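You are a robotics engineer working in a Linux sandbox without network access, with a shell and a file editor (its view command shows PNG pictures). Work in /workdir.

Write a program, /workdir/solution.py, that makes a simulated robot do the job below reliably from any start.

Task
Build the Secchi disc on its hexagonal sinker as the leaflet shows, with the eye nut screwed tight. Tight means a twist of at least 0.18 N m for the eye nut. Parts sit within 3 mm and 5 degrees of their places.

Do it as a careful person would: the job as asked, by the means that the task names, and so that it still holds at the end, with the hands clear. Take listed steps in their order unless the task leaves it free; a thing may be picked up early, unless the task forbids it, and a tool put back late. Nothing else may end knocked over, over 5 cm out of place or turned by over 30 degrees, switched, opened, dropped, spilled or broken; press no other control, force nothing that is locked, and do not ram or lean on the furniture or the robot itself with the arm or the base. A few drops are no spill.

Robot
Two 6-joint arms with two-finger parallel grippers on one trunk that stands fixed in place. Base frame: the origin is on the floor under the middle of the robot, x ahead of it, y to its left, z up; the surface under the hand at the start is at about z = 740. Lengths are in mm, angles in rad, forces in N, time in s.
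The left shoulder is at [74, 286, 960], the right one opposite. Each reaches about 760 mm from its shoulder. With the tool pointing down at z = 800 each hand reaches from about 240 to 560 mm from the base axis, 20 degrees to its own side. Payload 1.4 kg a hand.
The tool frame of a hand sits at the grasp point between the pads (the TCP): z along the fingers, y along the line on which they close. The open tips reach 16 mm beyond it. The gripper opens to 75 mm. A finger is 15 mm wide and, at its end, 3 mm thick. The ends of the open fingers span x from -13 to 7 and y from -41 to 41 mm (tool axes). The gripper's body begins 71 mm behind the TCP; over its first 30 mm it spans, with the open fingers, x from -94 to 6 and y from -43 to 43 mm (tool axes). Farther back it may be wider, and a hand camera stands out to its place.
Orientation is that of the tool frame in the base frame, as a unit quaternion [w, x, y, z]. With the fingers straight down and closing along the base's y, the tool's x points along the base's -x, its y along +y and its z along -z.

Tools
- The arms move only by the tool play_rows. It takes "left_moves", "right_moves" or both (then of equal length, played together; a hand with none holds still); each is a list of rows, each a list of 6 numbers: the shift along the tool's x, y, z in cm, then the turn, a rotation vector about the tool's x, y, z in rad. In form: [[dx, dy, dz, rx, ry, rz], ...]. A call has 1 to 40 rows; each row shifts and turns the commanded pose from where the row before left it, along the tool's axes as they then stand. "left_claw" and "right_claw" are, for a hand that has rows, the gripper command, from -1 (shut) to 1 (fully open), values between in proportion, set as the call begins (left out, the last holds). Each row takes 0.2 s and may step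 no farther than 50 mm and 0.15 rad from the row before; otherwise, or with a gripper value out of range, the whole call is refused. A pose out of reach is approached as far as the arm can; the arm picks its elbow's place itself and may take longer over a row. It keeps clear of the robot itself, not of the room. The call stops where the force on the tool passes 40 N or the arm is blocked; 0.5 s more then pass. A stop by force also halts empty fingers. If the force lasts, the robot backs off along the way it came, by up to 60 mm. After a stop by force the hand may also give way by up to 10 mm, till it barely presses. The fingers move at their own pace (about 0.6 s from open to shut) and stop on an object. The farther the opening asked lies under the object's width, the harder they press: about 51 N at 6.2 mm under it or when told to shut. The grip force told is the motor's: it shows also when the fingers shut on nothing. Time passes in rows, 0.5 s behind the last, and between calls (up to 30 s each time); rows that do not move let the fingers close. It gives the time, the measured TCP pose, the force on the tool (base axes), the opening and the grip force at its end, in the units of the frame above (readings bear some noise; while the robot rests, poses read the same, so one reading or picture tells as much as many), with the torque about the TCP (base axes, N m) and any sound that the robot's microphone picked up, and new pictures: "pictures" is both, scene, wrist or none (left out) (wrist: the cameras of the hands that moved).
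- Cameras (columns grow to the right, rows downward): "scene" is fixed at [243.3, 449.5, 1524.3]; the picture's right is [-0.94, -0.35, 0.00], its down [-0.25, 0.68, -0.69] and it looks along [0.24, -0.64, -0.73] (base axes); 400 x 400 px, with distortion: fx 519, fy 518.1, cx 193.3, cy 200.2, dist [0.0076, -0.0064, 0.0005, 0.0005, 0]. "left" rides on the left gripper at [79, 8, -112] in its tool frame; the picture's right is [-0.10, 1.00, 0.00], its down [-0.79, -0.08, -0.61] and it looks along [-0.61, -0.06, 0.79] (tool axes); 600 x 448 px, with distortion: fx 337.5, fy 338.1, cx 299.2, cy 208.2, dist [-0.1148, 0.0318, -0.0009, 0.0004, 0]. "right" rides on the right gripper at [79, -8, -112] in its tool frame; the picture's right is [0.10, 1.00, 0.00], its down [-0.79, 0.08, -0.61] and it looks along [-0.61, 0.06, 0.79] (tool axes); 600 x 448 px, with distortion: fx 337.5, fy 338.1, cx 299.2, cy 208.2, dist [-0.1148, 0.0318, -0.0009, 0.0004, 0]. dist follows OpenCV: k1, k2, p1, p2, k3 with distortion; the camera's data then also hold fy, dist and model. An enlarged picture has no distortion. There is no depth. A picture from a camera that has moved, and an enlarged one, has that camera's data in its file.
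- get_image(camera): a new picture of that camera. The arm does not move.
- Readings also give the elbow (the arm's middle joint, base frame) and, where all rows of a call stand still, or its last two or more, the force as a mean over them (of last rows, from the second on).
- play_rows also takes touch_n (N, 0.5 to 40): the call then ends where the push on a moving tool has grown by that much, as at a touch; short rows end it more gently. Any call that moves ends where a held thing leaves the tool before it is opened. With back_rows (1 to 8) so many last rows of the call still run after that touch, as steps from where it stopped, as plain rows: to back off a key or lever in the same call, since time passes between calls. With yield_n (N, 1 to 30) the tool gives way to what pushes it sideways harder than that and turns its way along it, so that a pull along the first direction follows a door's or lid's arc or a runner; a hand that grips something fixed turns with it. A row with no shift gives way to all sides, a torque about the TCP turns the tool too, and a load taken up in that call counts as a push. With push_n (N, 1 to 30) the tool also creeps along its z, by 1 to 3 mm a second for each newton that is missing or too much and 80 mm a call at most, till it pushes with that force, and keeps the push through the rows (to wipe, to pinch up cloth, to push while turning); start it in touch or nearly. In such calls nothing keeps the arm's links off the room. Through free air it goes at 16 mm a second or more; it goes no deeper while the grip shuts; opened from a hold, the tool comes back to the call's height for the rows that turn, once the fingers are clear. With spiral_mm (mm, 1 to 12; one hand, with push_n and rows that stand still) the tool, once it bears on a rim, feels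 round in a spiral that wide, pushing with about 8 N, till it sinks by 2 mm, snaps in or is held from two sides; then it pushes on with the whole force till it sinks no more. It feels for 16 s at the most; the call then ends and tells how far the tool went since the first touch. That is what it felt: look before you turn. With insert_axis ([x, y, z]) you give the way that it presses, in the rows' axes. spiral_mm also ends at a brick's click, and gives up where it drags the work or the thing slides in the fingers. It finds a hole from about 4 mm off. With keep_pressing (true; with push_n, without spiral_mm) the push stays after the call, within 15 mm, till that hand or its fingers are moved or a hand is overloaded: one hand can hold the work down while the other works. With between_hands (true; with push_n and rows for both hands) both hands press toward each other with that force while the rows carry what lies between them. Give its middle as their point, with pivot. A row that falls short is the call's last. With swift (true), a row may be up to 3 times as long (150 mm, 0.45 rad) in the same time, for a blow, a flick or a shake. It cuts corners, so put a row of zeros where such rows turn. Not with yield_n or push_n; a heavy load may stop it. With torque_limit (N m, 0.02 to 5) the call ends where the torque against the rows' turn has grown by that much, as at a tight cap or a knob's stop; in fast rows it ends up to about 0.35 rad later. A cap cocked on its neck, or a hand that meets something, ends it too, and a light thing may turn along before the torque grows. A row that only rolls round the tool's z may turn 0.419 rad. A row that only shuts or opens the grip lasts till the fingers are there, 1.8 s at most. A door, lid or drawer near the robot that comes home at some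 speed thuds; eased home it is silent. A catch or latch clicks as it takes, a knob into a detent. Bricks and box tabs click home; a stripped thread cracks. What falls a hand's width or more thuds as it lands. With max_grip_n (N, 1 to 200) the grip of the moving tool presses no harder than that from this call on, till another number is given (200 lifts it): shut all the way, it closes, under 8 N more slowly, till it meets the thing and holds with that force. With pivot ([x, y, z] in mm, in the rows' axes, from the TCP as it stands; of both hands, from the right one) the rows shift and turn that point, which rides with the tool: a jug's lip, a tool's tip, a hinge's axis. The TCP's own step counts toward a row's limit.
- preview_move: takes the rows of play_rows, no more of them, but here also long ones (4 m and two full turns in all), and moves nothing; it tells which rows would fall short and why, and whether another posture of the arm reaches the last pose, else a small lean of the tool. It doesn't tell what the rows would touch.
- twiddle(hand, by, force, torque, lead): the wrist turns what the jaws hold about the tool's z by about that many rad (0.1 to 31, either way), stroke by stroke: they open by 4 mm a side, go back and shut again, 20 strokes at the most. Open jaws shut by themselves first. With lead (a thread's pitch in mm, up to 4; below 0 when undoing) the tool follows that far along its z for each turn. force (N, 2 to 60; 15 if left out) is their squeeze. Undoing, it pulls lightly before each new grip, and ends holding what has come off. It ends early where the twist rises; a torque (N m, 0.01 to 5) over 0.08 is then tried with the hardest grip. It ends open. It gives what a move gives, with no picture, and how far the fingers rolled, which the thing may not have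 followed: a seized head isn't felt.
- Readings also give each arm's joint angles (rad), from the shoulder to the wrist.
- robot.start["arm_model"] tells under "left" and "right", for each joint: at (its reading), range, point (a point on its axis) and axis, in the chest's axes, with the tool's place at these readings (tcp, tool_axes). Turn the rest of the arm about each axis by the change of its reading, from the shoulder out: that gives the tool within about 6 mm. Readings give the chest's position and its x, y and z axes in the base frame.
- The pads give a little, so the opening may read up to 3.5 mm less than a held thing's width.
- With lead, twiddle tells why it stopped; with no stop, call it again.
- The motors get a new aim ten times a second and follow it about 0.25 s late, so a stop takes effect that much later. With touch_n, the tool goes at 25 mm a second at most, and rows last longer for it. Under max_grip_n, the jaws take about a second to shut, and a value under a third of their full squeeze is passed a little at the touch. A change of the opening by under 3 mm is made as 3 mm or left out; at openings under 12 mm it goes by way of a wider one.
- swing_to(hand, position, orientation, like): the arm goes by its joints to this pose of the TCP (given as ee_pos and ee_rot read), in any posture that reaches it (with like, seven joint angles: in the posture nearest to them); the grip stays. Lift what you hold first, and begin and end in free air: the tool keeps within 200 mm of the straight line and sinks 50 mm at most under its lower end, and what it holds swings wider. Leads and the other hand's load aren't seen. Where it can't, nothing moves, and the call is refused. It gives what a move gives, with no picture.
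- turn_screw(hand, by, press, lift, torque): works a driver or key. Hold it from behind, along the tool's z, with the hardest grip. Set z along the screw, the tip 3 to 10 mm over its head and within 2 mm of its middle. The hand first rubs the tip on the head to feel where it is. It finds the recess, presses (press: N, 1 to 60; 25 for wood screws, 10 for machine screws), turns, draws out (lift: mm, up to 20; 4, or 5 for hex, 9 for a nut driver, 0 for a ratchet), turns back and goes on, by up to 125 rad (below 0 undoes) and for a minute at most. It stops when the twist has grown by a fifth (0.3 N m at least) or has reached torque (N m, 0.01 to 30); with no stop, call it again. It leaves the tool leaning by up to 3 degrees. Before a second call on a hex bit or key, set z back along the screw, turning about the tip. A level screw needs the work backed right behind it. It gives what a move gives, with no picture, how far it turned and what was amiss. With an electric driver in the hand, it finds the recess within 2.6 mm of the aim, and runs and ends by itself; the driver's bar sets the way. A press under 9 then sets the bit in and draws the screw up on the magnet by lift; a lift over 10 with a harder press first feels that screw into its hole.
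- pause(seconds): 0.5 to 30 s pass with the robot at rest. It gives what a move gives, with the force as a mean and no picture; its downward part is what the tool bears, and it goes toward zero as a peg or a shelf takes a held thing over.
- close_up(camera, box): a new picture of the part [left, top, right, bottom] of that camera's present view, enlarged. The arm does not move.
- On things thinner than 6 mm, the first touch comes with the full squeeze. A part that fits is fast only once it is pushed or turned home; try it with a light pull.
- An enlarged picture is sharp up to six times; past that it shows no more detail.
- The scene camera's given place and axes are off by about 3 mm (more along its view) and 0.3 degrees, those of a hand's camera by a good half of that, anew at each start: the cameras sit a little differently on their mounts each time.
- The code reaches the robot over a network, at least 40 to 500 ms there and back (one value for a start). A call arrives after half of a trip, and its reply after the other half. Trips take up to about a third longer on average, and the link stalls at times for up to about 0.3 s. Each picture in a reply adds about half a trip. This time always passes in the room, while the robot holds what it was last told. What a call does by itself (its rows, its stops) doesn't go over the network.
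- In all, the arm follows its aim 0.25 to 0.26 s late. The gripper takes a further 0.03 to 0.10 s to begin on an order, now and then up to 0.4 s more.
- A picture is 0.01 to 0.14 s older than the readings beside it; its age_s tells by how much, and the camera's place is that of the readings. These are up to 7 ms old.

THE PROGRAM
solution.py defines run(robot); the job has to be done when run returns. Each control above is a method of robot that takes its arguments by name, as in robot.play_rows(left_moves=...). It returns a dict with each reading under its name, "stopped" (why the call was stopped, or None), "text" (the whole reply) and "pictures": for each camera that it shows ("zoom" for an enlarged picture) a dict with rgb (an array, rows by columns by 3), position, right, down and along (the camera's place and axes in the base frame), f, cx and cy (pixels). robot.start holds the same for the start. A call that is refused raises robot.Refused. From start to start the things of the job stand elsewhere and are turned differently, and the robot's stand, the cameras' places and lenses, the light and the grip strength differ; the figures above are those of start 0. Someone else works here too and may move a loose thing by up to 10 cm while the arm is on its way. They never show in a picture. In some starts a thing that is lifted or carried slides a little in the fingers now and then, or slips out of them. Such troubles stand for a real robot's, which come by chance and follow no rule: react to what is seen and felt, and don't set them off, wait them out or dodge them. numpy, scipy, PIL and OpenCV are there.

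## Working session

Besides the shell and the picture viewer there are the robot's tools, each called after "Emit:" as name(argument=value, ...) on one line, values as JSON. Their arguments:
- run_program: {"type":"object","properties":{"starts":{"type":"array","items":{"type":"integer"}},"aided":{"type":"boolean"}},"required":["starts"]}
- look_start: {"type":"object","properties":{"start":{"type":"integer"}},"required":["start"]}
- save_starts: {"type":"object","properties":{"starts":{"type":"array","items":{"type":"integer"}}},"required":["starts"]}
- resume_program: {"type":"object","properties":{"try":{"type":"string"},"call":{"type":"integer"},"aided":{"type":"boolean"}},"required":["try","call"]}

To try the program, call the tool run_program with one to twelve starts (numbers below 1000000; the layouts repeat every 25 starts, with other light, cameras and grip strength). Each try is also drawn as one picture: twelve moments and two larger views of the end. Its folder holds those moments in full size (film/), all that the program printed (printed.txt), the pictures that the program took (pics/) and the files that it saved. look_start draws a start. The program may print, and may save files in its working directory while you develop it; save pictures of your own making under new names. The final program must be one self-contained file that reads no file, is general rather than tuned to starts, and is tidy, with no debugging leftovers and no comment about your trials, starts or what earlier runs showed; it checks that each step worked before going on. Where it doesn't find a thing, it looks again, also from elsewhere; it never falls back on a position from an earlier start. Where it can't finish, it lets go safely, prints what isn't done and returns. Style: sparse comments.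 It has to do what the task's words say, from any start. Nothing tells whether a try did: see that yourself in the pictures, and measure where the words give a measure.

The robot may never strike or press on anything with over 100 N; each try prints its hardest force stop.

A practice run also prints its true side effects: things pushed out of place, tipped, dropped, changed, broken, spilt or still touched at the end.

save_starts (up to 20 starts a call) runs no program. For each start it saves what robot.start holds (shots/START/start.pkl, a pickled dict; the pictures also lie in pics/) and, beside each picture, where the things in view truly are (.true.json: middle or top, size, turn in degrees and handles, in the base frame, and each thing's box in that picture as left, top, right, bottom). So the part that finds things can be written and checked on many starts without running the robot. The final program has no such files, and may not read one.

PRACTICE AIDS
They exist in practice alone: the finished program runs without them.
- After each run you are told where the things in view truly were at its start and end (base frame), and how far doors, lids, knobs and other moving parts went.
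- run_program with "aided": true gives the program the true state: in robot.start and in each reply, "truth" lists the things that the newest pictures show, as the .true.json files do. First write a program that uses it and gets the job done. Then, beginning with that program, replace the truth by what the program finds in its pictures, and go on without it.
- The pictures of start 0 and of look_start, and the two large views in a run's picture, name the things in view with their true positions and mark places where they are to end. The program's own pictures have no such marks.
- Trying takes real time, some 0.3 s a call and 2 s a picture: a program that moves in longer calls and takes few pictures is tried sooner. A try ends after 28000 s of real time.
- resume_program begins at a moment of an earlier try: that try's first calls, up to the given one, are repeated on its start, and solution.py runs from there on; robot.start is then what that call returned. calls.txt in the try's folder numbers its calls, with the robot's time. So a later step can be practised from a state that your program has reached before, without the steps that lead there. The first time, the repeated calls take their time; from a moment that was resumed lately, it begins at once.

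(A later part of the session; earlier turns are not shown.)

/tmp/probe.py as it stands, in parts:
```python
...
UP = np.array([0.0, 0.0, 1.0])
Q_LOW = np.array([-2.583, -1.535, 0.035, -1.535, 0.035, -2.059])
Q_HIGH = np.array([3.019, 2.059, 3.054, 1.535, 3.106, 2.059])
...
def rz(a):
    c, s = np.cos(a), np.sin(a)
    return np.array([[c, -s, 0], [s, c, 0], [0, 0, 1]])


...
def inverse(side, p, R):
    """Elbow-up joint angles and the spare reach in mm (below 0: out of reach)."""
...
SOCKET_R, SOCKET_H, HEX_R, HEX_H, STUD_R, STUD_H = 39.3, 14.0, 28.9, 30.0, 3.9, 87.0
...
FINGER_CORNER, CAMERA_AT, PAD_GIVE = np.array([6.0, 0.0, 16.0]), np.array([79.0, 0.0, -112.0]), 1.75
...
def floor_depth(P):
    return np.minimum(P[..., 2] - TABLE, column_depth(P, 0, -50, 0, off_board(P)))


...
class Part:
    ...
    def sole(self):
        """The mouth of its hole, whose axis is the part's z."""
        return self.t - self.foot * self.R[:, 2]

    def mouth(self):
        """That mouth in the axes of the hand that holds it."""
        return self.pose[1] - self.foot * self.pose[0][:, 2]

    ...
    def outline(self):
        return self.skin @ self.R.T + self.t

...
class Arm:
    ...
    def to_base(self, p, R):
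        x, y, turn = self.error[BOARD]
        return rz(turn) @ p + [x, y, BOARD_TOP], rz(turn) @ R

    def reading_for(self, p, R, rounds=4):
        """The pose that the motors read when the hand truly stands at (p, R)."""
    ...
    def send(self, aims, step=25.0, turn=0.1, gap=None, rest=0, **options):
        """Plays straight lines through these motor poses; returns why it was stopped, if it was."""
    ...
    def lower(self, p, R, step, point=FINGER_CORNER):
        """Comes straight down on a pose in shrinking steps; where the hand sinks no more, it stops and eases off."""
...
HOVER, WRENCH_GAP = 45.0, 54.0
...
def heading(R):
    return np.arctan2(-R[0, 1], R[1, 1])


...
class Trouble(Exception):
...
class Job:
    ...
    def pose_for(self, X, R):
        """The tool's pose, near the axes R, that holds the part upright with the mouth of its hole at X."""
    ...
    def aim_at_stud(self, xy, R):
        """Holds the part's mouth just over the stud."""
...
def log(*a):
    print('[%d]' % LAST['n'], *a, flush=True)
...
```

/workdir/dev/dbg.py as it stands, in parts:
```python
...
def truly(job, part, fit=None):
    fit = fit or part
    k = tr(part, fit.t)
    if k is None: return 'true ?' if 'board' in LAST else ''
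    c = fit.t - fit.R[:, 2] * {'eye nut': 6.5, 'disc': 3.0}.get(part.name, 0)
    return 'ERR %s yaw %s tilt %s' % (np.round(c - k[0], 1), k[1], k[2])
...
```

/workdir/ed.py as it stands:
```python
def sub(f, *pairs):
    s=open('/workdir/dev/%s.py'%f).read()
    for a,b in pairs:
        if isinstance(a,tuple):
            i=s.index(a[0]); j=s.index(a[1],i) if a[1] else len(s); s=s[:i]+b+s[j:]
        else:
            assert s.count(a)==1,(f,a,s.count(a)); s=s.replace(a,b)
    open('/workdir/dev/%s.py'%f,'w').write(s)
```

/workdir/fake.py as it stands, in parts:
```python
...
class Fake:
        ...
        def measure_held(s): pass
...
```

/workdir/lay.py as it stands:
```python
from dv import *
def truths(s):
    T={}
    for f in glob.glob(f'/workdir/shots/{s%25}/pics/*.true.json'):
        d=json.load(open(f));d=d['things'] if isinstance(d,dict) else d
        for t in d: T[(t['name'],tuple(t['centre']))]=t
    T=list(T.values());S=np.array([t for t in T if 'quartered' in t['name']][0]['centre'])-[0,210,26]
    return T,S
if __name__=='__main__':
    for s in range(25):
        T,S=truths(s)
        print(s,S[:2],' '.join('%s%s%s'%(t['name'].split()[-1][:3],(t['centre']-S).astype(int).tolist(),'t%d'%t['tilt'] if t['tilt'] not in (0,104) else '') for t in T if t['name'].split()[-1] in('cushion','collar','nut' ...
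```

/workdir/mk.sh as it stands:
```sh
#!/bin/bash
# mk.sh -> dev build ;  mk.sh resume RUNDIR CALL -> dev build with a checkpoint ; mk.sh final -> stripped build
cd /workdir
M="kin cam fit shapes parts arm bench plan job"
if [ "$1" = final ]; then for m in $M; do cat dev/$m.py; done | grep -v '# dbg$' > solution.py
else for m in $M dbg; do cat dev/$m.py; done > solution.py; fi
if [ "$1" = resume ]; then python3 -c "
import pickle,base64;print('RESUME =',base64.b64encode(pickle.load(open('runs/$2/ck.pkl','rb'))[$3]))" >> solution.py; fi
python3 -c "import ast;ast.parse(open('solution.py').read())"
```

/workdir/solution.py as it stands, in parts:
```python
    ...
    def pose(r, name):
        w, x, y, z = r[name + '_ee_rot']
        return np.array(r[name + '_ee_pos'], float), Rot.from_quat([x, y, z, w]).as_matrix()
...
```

```bash
cd /workdir && grep -E '^\[([4-9][0-9]|1[01][0-9])\] (down|try|held)' runs/020_start129/printed.txt | cut -c1-190 | head -90
```

```text
[43] held cushion 0.99 57 [ 2.75 -0.19 14.44] [-0.51  0.   -0.86] 30.8 [ -6.41   2.84 110.67] ERR [-1.4 -0.2  0.7] yaw -150.0 tilt 1
[48] held cushion 0.99 58 [ 3.49 -0.22 14.93] [-0.53  0.01 -0.85] 30.8 [-0.94  0.54 93.13] ERR [-0.9 -0.5  1.1] yaw -150.0 tilt 1
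[55] held cushion 0.98 58 [ 3.39 -0.21 15.02] [-0.53  0.   -0.85] 30.8 [-0.17  0.03 94.87] ERR [-1.2  0.   0.9] yaw -150.0 tilt 1
[56] down [-0.59  0.58 90.26] [1.35 0.96 2.32] [6.  3.3 1.2] 1.9 30.8
[57] down [ 0.57  0.85 90.6 ] [ 0.9  -0.14 -0.43] [1.8 0.9 1.6] 4.7 30.8
[58] down [-0.65  1.31 88.22] [ 1.53 -0.45 -0.43] [0.9 0.8 0.2] 4.8 30.8
[59] down [ 0.33 -0.06 87.66] [ 0.47  0.86 -2.32] [-2.9 -1.4  1.4] 6.8 30.8
[60] down [ 0.71 -0.19 87.42] [ 0.49 -0.03 -4.56] [-3.7 -2.7  0.9] 9.1 30.8
[61] down [ 0.73 -0.18 87.56] [ 0.79 -0.43 -7.16] [3.  1.5 2. ] 11.7 30.8
[62] down [ 0.09  1.02 86.93] [ 0.19  0.37 -9.02] [0.2 0.  4.9] 13.6 30.8
[64] held cushion 0.98 58 [ 3.35 -0.2  15.11] [-0.54  0.   -0.84] 30.8 [ 1.22  0.91 94.39] ERR [-0.8 -0.1  1.4] yaw -150.0 tilt 1
[64] try [0. 0.] [-0.17  0.04] [ 1.25  0.92 90.39]
[67] held cushion 0.98 58 [ 3.48 -0.25 14.86] [-0.53  0.01 -0.84] 30.8 [-1.27 -0.54 95.39] ERR [-1.3 -0.5  1.4] yaw -150.0 tilt 1
[68] down [-1.2   0.34 92.35] [1.65 0.64 4.15] [ 1.1  0.1 -1. ] 3.5 30.8
[69] down [ 0.03  0.66 92.37] [ 0.46 -0.35  1.72] [6.1 4.1 0.1] 6.0 30.8
[70] down [-1.45 -0.7  88.75] [ 1.46 -0.16  2.88] [ 2.1  1.5 -0.4] 4.9 30.8
[71] down [-2.13  0.19 87.45] [1.6  0.01 1.74] [-2.7 -1.5 -0.8] 6.1 30.8
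[72] down [-1.49 -0.59 87.64] [ 1.74 -0.25 -0.91] [-0.8 -1.1  0.6] 8.8 30.8
[73] down [-0.26  0.98 87.94] [ 0.04 -0.85 -3.57] [-0.1 -0.4  0.8] 11.6 30.8
[74] down [ 0.09  0.38 87.14] [ 0.14 -0.95 -5.13] [-0.9 -0.2  3.5] 13.3 30.8
[76] held cushion 0.98 58 [ 3.47 -0.24 14.88] [-0.53  0.01 -0.85] 30.8 [-1.53 -0.89 93.75] ERR [-0.5 -0.9  0.7] yaw -150.0 tilt 1
[76] try [-1.3  -0.75] [-1.26 -0.56] [-1.53 -0.89 89.75]
[85] held cushion 0.98 58 [ 3.43 -0.23 14.94] [-0.53  0.   -0.85] 30.8 [ 1.43 -0.14 93.45] ERR [-1.6 -0.1  0.5] yaw -150.0 tilt 1
[86] down [ 1.85  0.57 89.06] [ 0.34  0.23 -3.86] [0.8 0.  1.4] 2.1 30.8
[87] down [ 1.96  0.34 87.97] [ 0.24 -0.48 -5.23] [0.6 0.2 1.5] 3.5 30.8
[88] down [ 1.34  1.02 87.66] [ 0.13 -0.93 -7.39] [-0.3  0.   3.2] 5.7 30.8
[89] down [ 1.59  0.93 87.86] [ -0.16  -1.59 -10.05] [5.3 3.2 4.1] 8.4 30.8
[90] down [ 1.88  0.75 87.5 ] [ -0.16  -1.79 -12.09] [0.2 0.3 4.9] 10.5 30.8
[91] down [ 2.6   1.54 87.85] [ -1.06  -2.19 -14.81] [1.1 0.3 6. ] 13.4 30.8
[93] held cushion 0.97 58 [ 3.42 -0.23 14.94] [-0.54  0.   -0.84] 30.8 [ 2.09  0.77 91.84] ERR [-0.9 -0.2  0.8] yaw -150.0 tilt 1
[93] try [ 1.36 -0.37] [ 1.42 -0.12] [ 2.11  0.77 87.84]
[98] held cushion 0.97 58 [ 3.43 -0.22 14.97] [-0.54  0.01 -0.84] 30.8 [-1.43  1.25 92.34] ERR [-1.4 -0.8  1.3] yaw -150.0 tilt 1
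[99] down [-1.53  2.49 87.69] [ 1.09 -0.05  2.44] [-1.6  0.1  0.5] 1.8 30.8
[100] down [-1.56  2.08 88.05] [ 1.41 -0.1  -0.38] [-6.3 -4.  -0.2] 4.7 30.8
[101] down [-0.35  1.71 89.01] [ 1.48 -1.42 -3.74] [5.4 3.3 0.8] 8.2 30.8
[102] down [ 0.52  2.42 87.71] [ 0.28 -1.52 -4.86] [-2.7 -1.8  1.7] 9.4 30.8
[103] down [ 0.4   2.62 87.71] [ 0.08 -1.22 -7.27] [1.1 2.  2.5] 11.9 30.8
[104] down [ 0.48  2.8  87.75] [-0.32 -0.82 -9.68] [4.1 2.7 5.7] 14.4 30.8
[106] held cushion 0.98 58 [ 3.41 -0.23 14.98] [-0.54  0.01 -0.84] 30.8 [ 0.05  1.79 91.81] ERR [-1.  -1.2  0.8] yaw -150.0 tilt 1
[106] try [-0.75  1.3 ] [-1.44  1.23] [ 0.08  1.82 87.81]
[112] held cushion 0.98 58 [ 3.38 -0.21 15.07] [-0.54  0.   -0.84] 30.8 [-0.12 -1.28 95.29] ERR [-1.1 -0.3  0.3] yaw -150.0 tilt 1
[113] down [-0.63 -0.43 90.27] [ 1.15 -0.21  0.86] [-6.8 -3.3 -0.7] 1.5 30.8
[114] down [ 0.3  -1.04 90.9 ] [ 0.82 -0.91 -2.22] [0.7 0.6 0. ] 4.6 30.8
[115] down [ 0.53 -0.26 90.42] [-0.22 -1.16 -4.16] [0.  1.3 1.1] 6.6 30.8
[116] down [ 0.15 -0.89 87.43] [-0.34 -1.27 -3.68] [ 0.7 -0.7  1.1] 6.1 30.8
[117] down [ 0.38 -0.87 86.79] [-0.5  -2.11 -5.48] [0.5 0.2 1.5] 8.0 30.8
[118] down [ 0.41 -0.44 86.46] [-1.05 -2.73 -7.62] [2.3 1.5 3.9] 10.2 30.8
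[119] down [ 0.3  -0.17 86.37] [-0.85 -3.13 -9.98] [1.8 0.3 4. ] 12.6 30.8
```

```bash
cd /workdir && for r in 019_start126 019_start130 019_start131 019_start137 019_start148 020_start128 020_start129 020_start136 020_start158; do echo "$r: $(grep -E '\] (try|held)' runs/$r/printed.txt | awk '/held/{n=$3} /try/{ if(n!=p){printf " %s:",n; p=n}; printf " %d", $NF+0.5}' | tr -d ']')"; done
```

```text
019_start126:  cushion: 86 78 disc: 79 cushion: 87 0 78 collar: 0
019_start130:  cushion: 69 disc: 79 cushion: 79 collar: 0 78 eye: 82
019_start131:  cushion: 80 disc: 80 cushion: 79 collar: 80 disc: 79 cushion: 87 79 collar: 81 eye: 82
019_start137:  cushion: 79 disc: 79 cushion: 79 collar: 0 eye: 82
019_start148:  cushion: 87 87 86 87 77 disc: 81 cushion: 80 collar: 0 eye: 82
020_start128:  cushion: 87 88 77 disc: 83 85 79 cushion: 80 collar: 80 eye: 82
020_start129:  cushion: 90 90 88 88 88 88 87 88 87 84 88 89 87 88 85 79 disc: 79 cushion: 87 88 83 88 87 86 87 88 86 88 88 88 88 86 90 88 88 88 79 collar: 0 eye: 83
020_start136:  cushion: 80 disc: 81 cushion: 86 88 87 80 collar: 81 eye: 84
020_start158:  cushion: 79 disc: 80 cushion: 81 collar: 79 eye: 83
```

```bash
cd /workdir && cat fake.py && grep -n PAD_GIVE dev/*.py
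```

```text
# planner/logic test with a perfect fake robot, no pictures.  fake.py [-v] [-j seed] layouts
import sys,time,types,traceback
from lay import *
g=load_mods('kin','cam','fit','shapes','parts','arm','bench','plan','job');globals().update(g)
V='-v' in sys.argv; JIT='-j' in sys.argv; OUT=[]
def lg(*a):
    if V and a[0] not in('down','turn','stroke','miss'): print('   ',*a)
    if a[0]=='grasp': lg.g='%s:%s m%.0f h%.1f l%.2f g%d'%(a[1][:3],a[2][0],a[3],a[5],a[6],a[7])
    if a[0]=='gap': OUT.append(lg.g)
    if a[0]=='aside': OUT.append('>%d,%d t%.0f'%(*a[2][:2],np.degrees(np.arccos(min(1,a[3][2])))))
    if a[0]=='sweep': OUT.append('sweep %s l%.2f %.0f'%(a[1][0],a[2][1],np.degrees(a[2][2]-a[2][3])))
    if a[0]=='travel' and a[3]<5: OUT.append('free%.0f'%a[3])
Arm.find_mount=lambda *a:0
g.update(log=lg,truly=lambda *a:'',keep=lambda *a:0,checkpoint=lambda *a:0,print=lambda *a:OUT.append('!! '+' '.join(map(str,a))) if 'is built' not in a[0] else 0)
class Fake:
    class Refused(Exception): pass
    def __init__(s):
        s.st={h:[np.array([250,430.*k,980]),DOWN.copy(),75.] for h,k in(('left',1),('right',-1))};s.tw=0;s.n=0;s.start=s.reply()
    def reply(s):
        r={'stopped':None,"pictures":{"left":0,"right":0}}
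        for h,(p,R,gap) in s.st.items():
            x,y,z,w=Rot.from_matrix(R).as_quat();q,sp=inverse(1 if h=='left' else -1,p,R)
            if sp<0 or (q<Q_LOW).any() or (q>Q_HIGH).any(): OUT.append('REACH')
            r.update({h+'_ee_pos':p,h+'_ee_rot':[w,x,y,z],h+'_joint angles':np.insert(q,2,0),h+'_finger_gap':gap,h+'_force':[0,0,0],h+'_ft_torque':[0,0,s.tw],h+'_gripper_force':0})
        return r
    def play_rows(s,**k):
        s.n+=1
        for h,st in s.st.items():
            for row in k.get(h+'_moves',[]):
                assert np.linalg.norm(row[:3])<=5 and np.linalg.norm(row[3:])<=.15
                st[0]=st[0]+10*st[1]@row[:3];st[1]=st[1]@rot(row[3:])
            if h+'_claw' in k:
                c=(k[h+'_claw']+1)*37.5;B=s.job.bench
                if c==0:
                    if len(B.stack)==5: c=7;s.k=getattr(s,'k',0)+1;s.tw=.6*(B.nut.t[2]<106.1)
                    elif B.held: c=st[2]
                    else: c=s.g.width-1
                st[2]=c
        return s.reply()
def one(n):
    T,S=truths(n);rb=Fake();OUT.clear();t0=time.time();rng=np.random.default_rng(n)
    class J(Job):
        def scan(s):
            for p in s.bench.loose():
                if p.t is None: p.put(*p.was)
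        def measure(s,p): return True
        def approach(s,*a):
            a[0].was=a[0].pose;rb.g=Job.approach(s,*a);return rb.g
        def measure_held(s): pass
        def let_go(s):
            p=s.bench.held;Job.let_go(s)
            if p is s.bench.nut and p.stands() and np.linalg.norm(p.t[:2])>20: p.put(p.R,np.r_[p.t[:2],31+(TABLE if off_board(p.t)>0 else 0)])
    def res(job):
        rb.job=job;B=job.bench;B.calibrate=lambda *a:True;job.board_found=True
        for a in job.arms: a.look=lambda:None;a.correct(np.r_[a.error[:26],S[0],S[1],0])
        for t in T:
            c=t['centre']-S;R=np.eye(3)
            if 'nut' in t['name']: R=rz(np.radians(t['yaw']))@rx(np.radians(t['tilt']));B.nut.put(R,c+6.5*R[:,2])
            elif t['name'].split()[-1] in('cushion','collar'):
                if t['tilt']:
                    e=np.abs(c[:2]-BOARD_AT[:2])-BOARD_HALF;o=np.zeros(3);i=e.argmax();o[i]=np.sign((c-BOARD_AT)[i]);R=rot(np.cross(UP,o)*np.radians(t['tilt']))
                (B.collar if 'collar' in t['name'] else next(k for k in B.cushions if k.t is None)).put(R,c)
        if JIT:
            for p in B.parts[1:]:
                for _ in range(50):
                    X=p.t+np.r_[rng.uniform(-70,70,2),0];X[2]=TABLE if off_board(X)>0 else 0
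                    if B.room(X+10*UP,p)>p.size+8 and abs(off_board(X))>p.size and np.linalg.norm(X-STAND_AT)>124:
                        R,z=p.rests(np.r_[-50,0,X[2]])[rng.integers(36) if p is B.nut else 0];p.put(R,np.r_[X[:2],z]);break
        return True
    g['Job']=J;g['resume']=res
    try: run(rb)
    except Exception: OUT.append(traceback.format_exc())
    o=[k for i,k in enumerate(OUT) if i==0 or k!=OUT[i-1]]
    print(n,S[:2],rb.job.tight,'%.0fs'%(time.time()-t0),' | '.join(o),flush=True)
for n in [int(a) for a in sys.argv[1:] if a.isdigit()] or range(25): one(n)
dev/parts.py:54:            E[:, :3] -= max(0, 1 - (self.hand.gap + PAD_GIVE) / self.width) * np.outer(E[:, :3] @ across, across)
dev/shapes.py:11:FINGER_CORNER, CAMERA_AT, PAD_GIVE = np.array([6.0, 0.0, 16.0]), np.array([79.0, 0.0, -112.0]), 1.75
```

```bash
cd /workdir && python3 - <<'EOF'
from ed import sub
sub('shapes',("FINGER_CORNER, CAMERA_AT, PAD_GIVE = np.array([6.0, 0.0, 16.0]), np.array([79.0, 0.0, -112.0]), 1.75",
 "FINGER_CORNER, CAMERA_AT, GRIPPER_AT = np.array([[6.0, 0.0, 16.0], [79.0, 0.0, -112.0], [-44.0, 0.0, -75.0]])"))
sub('parts',("""            across = self.pose[0][1]
            E[:, :3] -= max(0, 1 - (self.hand.gap + PAD_GIVE) / self.width) * np.outer(E[:, :3] @ across, across)
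""","""            across = self.pose[0][1]
            E[:, :3] += SQUASH * (E[:, :3] * UP - np.outer(E[:, :3] @ across, across))
"""),("class Part:","SQUASH = 0.032  # a cushion in the grip is this much narrower and taller\n\n\nclass Part:"))
sub('plan',(("        base_p, base_R = arm.to_base(p, R)","    def clearance"),
"""        q, spare = inverse(arm.side, *arm.to_base(p, R))
        if spare < -25 or abs(q[5]) > 2.15:
            return -25.0
        p, R = arm.reading_for(p, R, 2)
        q, spare = inverse(arm.side, p, R)
        camera, gripper = p + R @ CAMERA_AT, p + R @ GRIPPER_AT
        if camera[2] < 1000 and camera[0] < 200:
            return -25.0
        trunk = np.linalg.norm(np.maximum(gripper[::2] - TRUNK_EDGE, 0)) - 72
        return min(spare - 10, 250 * (np.minimum(q - Q_LOW, Q_HIGH - q).min() - 0.06), 3 * trunk, 50.0)

"""),
("HOVER, WRENCH_GAP = 45.0, 54.0\n","HOVER, WRENCH_GAP = 45.0, 54.0\nTRUNK_EDGE = np.array([172.0, 857.0])  # x and z of the front edge of the robot's own stand\n"),
("        self.bench = bench\n","        self.bench, self.bad_spots = bench, []\n"),
("""        best = -np.inf, None
        for i in np.argsort(costs):""","""        for X in self.bad_spots:
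            costs[np.linalg.norm((grid - X)[:, :2], axis=1) < 45] = np.inf
        best = -np.inf, None
        for i in np.argsort(costs):"""))
sub('job',("""        log('aside', part.name, part.t, part.R[:, 2], arm.p - pose[0], truly(self, part))  # dbg
""","""        log('aside', part.name, part.t, part.R[:, 2], arm.p - pose[0], truly(self, part))  # dbg
        if floor_depth(part.outline()).min() > 6:
            self.plan.bad_spots.append(pose[0] + pose[1] @ part.pose[1])
            raise Trouble('the %s cannot be set down there' % part.name)
"""))
EOF
(OMP_NUM_THREADS=1 python3 fake.py $(seq 0 12) > f1.txt 2>&1 & OMP_NUM_THREADS=1 python3 fake.py $(seq 13 24) > f2.txt 2>&1; wait); cat f1.txt f2.txt | sed -E 's/cus:[lr] m[0-9-]+ h[0-9.-]+ l[0-9.]+ g[0-9]+/c/g; s/dis:[lr] m[0-9-]+ h[0-9.-]+ l[0-9.]+ g[0-9]+/D/g; s/col:[lr] m[0-9-]+ h[0-9.-]+ l[0-9.]+ g[0-9]+/k/g' | cut -c1-330
```

```text
0 [ 492. -120.] True 6s c | c | >-165,-105 t0 | D | c | k | eye:r m29 h-0.8 l0.63 g49 | >-190,-155 t18 | eye:r m38 h1.4 l0.50 g49 | sweep r l0.45 138
1 [492. -20.] True 7s c | eye:r m10 h-0.6 l0.50 g22 | >-190,-5 t104 | D | c | k | eye:r m29 h-0.1 l0.63 g49 | >-190,-105 t18 | eye:l m41 h-0.1 l0.63 g49 | sweep l l0.65 138
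2 [492. -70.] True 6s c | c | >-40,-155 t0 | D | c | k | eye:r m19 h-0.8 l0.75 g49 | >-65,-304 t16 | eye:r m38 h1.6 l0.50 g49 | sweep r l0.45 138
3 [492.  30.] True 7s c | eye:r m12 h-0.0 l0.50 g22 | >-190,-105 t104 | D | c | k | eye:l m32 h0.2 l0.75 g49 | >-190,95 t11 | eye:r m41 h0.1 l0.63 g49 | sweep r l0.65 133
4 [492. -20.] True 6s c | D | c | k | eye:r m6 h-1.1 l0.20 g22 | >-90,-304 t104 | eye:r m28 h-1.5 l0.75 g49 | >-90,-304 t11 | eye:r m38 h-1.4 l0.50 g49 | sweep r l0.45 138
5 [542.  30.] True 7s c | c | >-165,-79 t0 | D | c | k | eye:r m11 h0.1 l0.63 g22 | >-15,-305 t104 | eye:r m23 h1.6 l0.75 g49 | >-40,-304 t11 | eye:r m36 h1.5 l0.75 g49 | sweep l l0.85 138
6 [ 542. -120.] True 6s c | k | >-165,-55 t0 | eye:l m12 h-0.5 l0.63 g49 | >-190,70 t18 | D | c | k | eye:r m42 h-0.1 l0.50 g49 | sweep r l0.45 138
7 [492. -20.] True 7s c | k | >-165,94 t0 | D | c | k | eye:r m26 h1.1 l0.75 g49 | >-90,-304 t21 | eye:r m38 h-1.4 l0.50 g49 | sweep r l0.45 138
8 [ 492. -120.] True 5s c | D | c | k | eye:r m29 h-0.6 l0.75 g49 | >-190,-205 t0 | eye:r m39 h1.0 l0.50 g49 | sweep r l0.45 138
9 [542.  30.] True 7s c | k | >-165,95 t0 | D | c | k | eye:r m31 h1.1 l0.75 g49 | >-190,-130 t11 | eye:l m40 h-0.2 l0.63 g49 | sweep l l0.85 138
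10 [492. -70.] True 6s c | k | >-165,69 t0 | D | c | k | eye:r m33 h0.5 l0.75 g49 | >-90,-304 t11 | eye:r m38 h-1.4 l0.50 g49 | sweep r l0.45 138
11 [492.  30.] True 7s c | c | >-40,-155 t0 | D | c | k | eye:r m12 h-0.1 l0.50 g22 | >34,-280 t104 | eye:r m28 h-1.5 l0.75 g49 | >9,-304 t11 | eye:r m37 h1.5 l0.63 g49 | sweep r l0.65 133
12 [492.  80.] True 7s c | eye:l m12 h-0.1 l0.50 g22 | >-190,-29 t104 | D | c | k | eye:l m29 h-1.2 l0.75 g49 | >-190,45 t11 | eye:r m40 h0.1 l0.75 g49 | sweep l l0.45 138
13 [ 492. -120.] True 6s c | k | >-165,70 t0 | D | c | k | eye:r m33 h-0.5 l0.75 g49 | >-15,-304 t11 | eye:r m38 h1.5 l0.50 g49 | sweep r l0.45 138
14 [492. -20.] True 5s c | D | c | k | eye:r m34 h0.0 l0.75 g49 | >9,-304 t11 | eye:r m38 h1.5 l0.50 g49 | sweep r l0.45 138
15 [492. -70.] True 7s c | c | >-165,-54 t0 | D | c | k | eye:r m11 h-0.5 l0.50 g22 | >-65,-304 t104 | eye:r m28 h-1.5 l0.75 g49 | >-90,-304 t11 | eye:r m38 h-1.4 l0.50 g49 | sweep r l0.45 138
16 [492. -20.] True 7s c | c | >-165,94 t0 | eye:r m29 h1.6 l0.75 g49 | >-190,-130 t11 | D | c | k | eye:l m41 h-0.1 l0.63 g49 | sweep l l0.65 138
17 [492. -70.] True 7s c | D | c | k | eye:r m10 h0.6 l0.50 g49 | >-90,-304 t104 | eye:r m28 h-1.5 l0.75 g49 | >-90,-304 t11 | eye:r m38 h-1.4 l0.50 g49 | sweep r l0.45 138
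18 [542. -70.] True 7s c | c | >-165,-55 t0 | k | >-40,-155 t0 | D | c | k | eye:r m17 h0.8 l0.75 g49 | >-190,-205 t18 | eye:r m38 h1.2 l0.63 g49 | sweep r l0.55 133
19 [492.  30.] True 6s c | D | c | k | eye:r m12 h0.1 l0.50 g22 | >-90,-305 t104 | eye:r m28 h1.5 l0.75 g49 | >-90,-304 t11 | eye:r m37 h-1.4 l0.63 g49 | sweep r l0.65 133
20 [542.  30.] True 7s c | D | c | k | eye:r m12 h-0.0 l0.50 g22 | >-15,-305 t104 | eye:r m28 h1.5 l0.75 g49 | >-40,-304 t11 | eye:r m36 h1.5 l0.75 g49 | sweep l l0.85 138
21 [492. -70.] True 8s c | k | >-165,45 t0 | eye:l m34 h-0.2 l0.75 g49 | >-190,195 t11 | D | c | k | eye:r m42 h0.1 l0.50 g49 | sweep r l0.45 138
22 [492.  80.] True 7s c | c | >-165,-29 t0 | D | c | k | eye:r m21 h1.5 l0.75 g49 | >-190,-205 t11 | eye:l m40 h-0.8 l0.50 g49 | sweep l l0.45 138
23 [592. -20.] True 5s c | eye:r m12 h-0.1 l0.50 g22 | >-190,-55 t104 | D | c | k | eye:l m32 h-0.1 l0.75 g49 | >-190,-54 t11 | eye:r m38 h-0.2 l0.75 g49 | sweep r l1.15 124
24 [492. -20.] True 7s c | eye:r m12 h-0.1 l0.50 g22 | >-190,-105 t104 | D | c | k | eye:l m32 h0.1 l0.75 g49 | >-190,145 t11 | eye:r m42 h0.1 l0.50 g49 | sweep r l0.45 138
```

```bash
cd /workdir && python3 - <<'EOF'
from ed import sub
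sub('job',(("        places = np.mgrid[-6:6.1","        if part is not bench.nut:\n            arm.lower"),
'''        places = np.mgrid[-6:6.1:0.5, -5:5.1:0.5].reshape(2, -1).T
        odds = (1 + np.square(places / [2.6, 1.9]).sum(1)) ** -3
        places = places @ rz(heading(R))[:2, :2].T

        def near(xy):
            return np.exp(-0.5 * (np.linalg.norm(places - xy, axis=1) / 1.2) ** 3)
        for _ in range(18):
            xy = max(places, key=lambda xy: near(xy) @ odds)
            self.aim_at_stud(xy, R)
            above, start = arm.aim, part.sole()[:2]
            if self.enter(xy, R):
                break
            odds *= (1 - 0.4 * near((start + xy) / 2)) * (1 - 0.5 * near(part.sole()[:2]))
            arm.send([(above[0] + 4 * UP, above[1])], step=4)
        else:
            raise Trouble('the %s does not find the stud' % part.name)
'''),
('''    def thread(self):''','''    def enter(self, xy, R):
        """Lowers the held part on the stud's tip; tells whether that went into the hole."""
        part = self.bench.held
        for _ in range(2):
            self.arm.lower(*self.pose_for(np.r_[xy, STUD_H - 7], R), 2.5, part.mouth())
            self.measure_held()
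            log('try', xy, part.sole())  # dbg
            xy, depth = part.sole()[:2], STUD_H - part.sole()[2]
            if depth > (2.3 if part is self.bench.nut else 4.5):
                return True
            if depth < 1.8:
                break
        return False

    def thread(self):'''))
EOF
./mk.sh && OMP_NUM_THREADS=1 python3 fake.py 3 | cut -c1-100
```

```text
3 [492.  30.] True 8s cus:l m42 h0.0 l0.50 g48 | eye:r m12 h-0.0 l0.50 g22 | >-190,-105 t104 | dis:l
```

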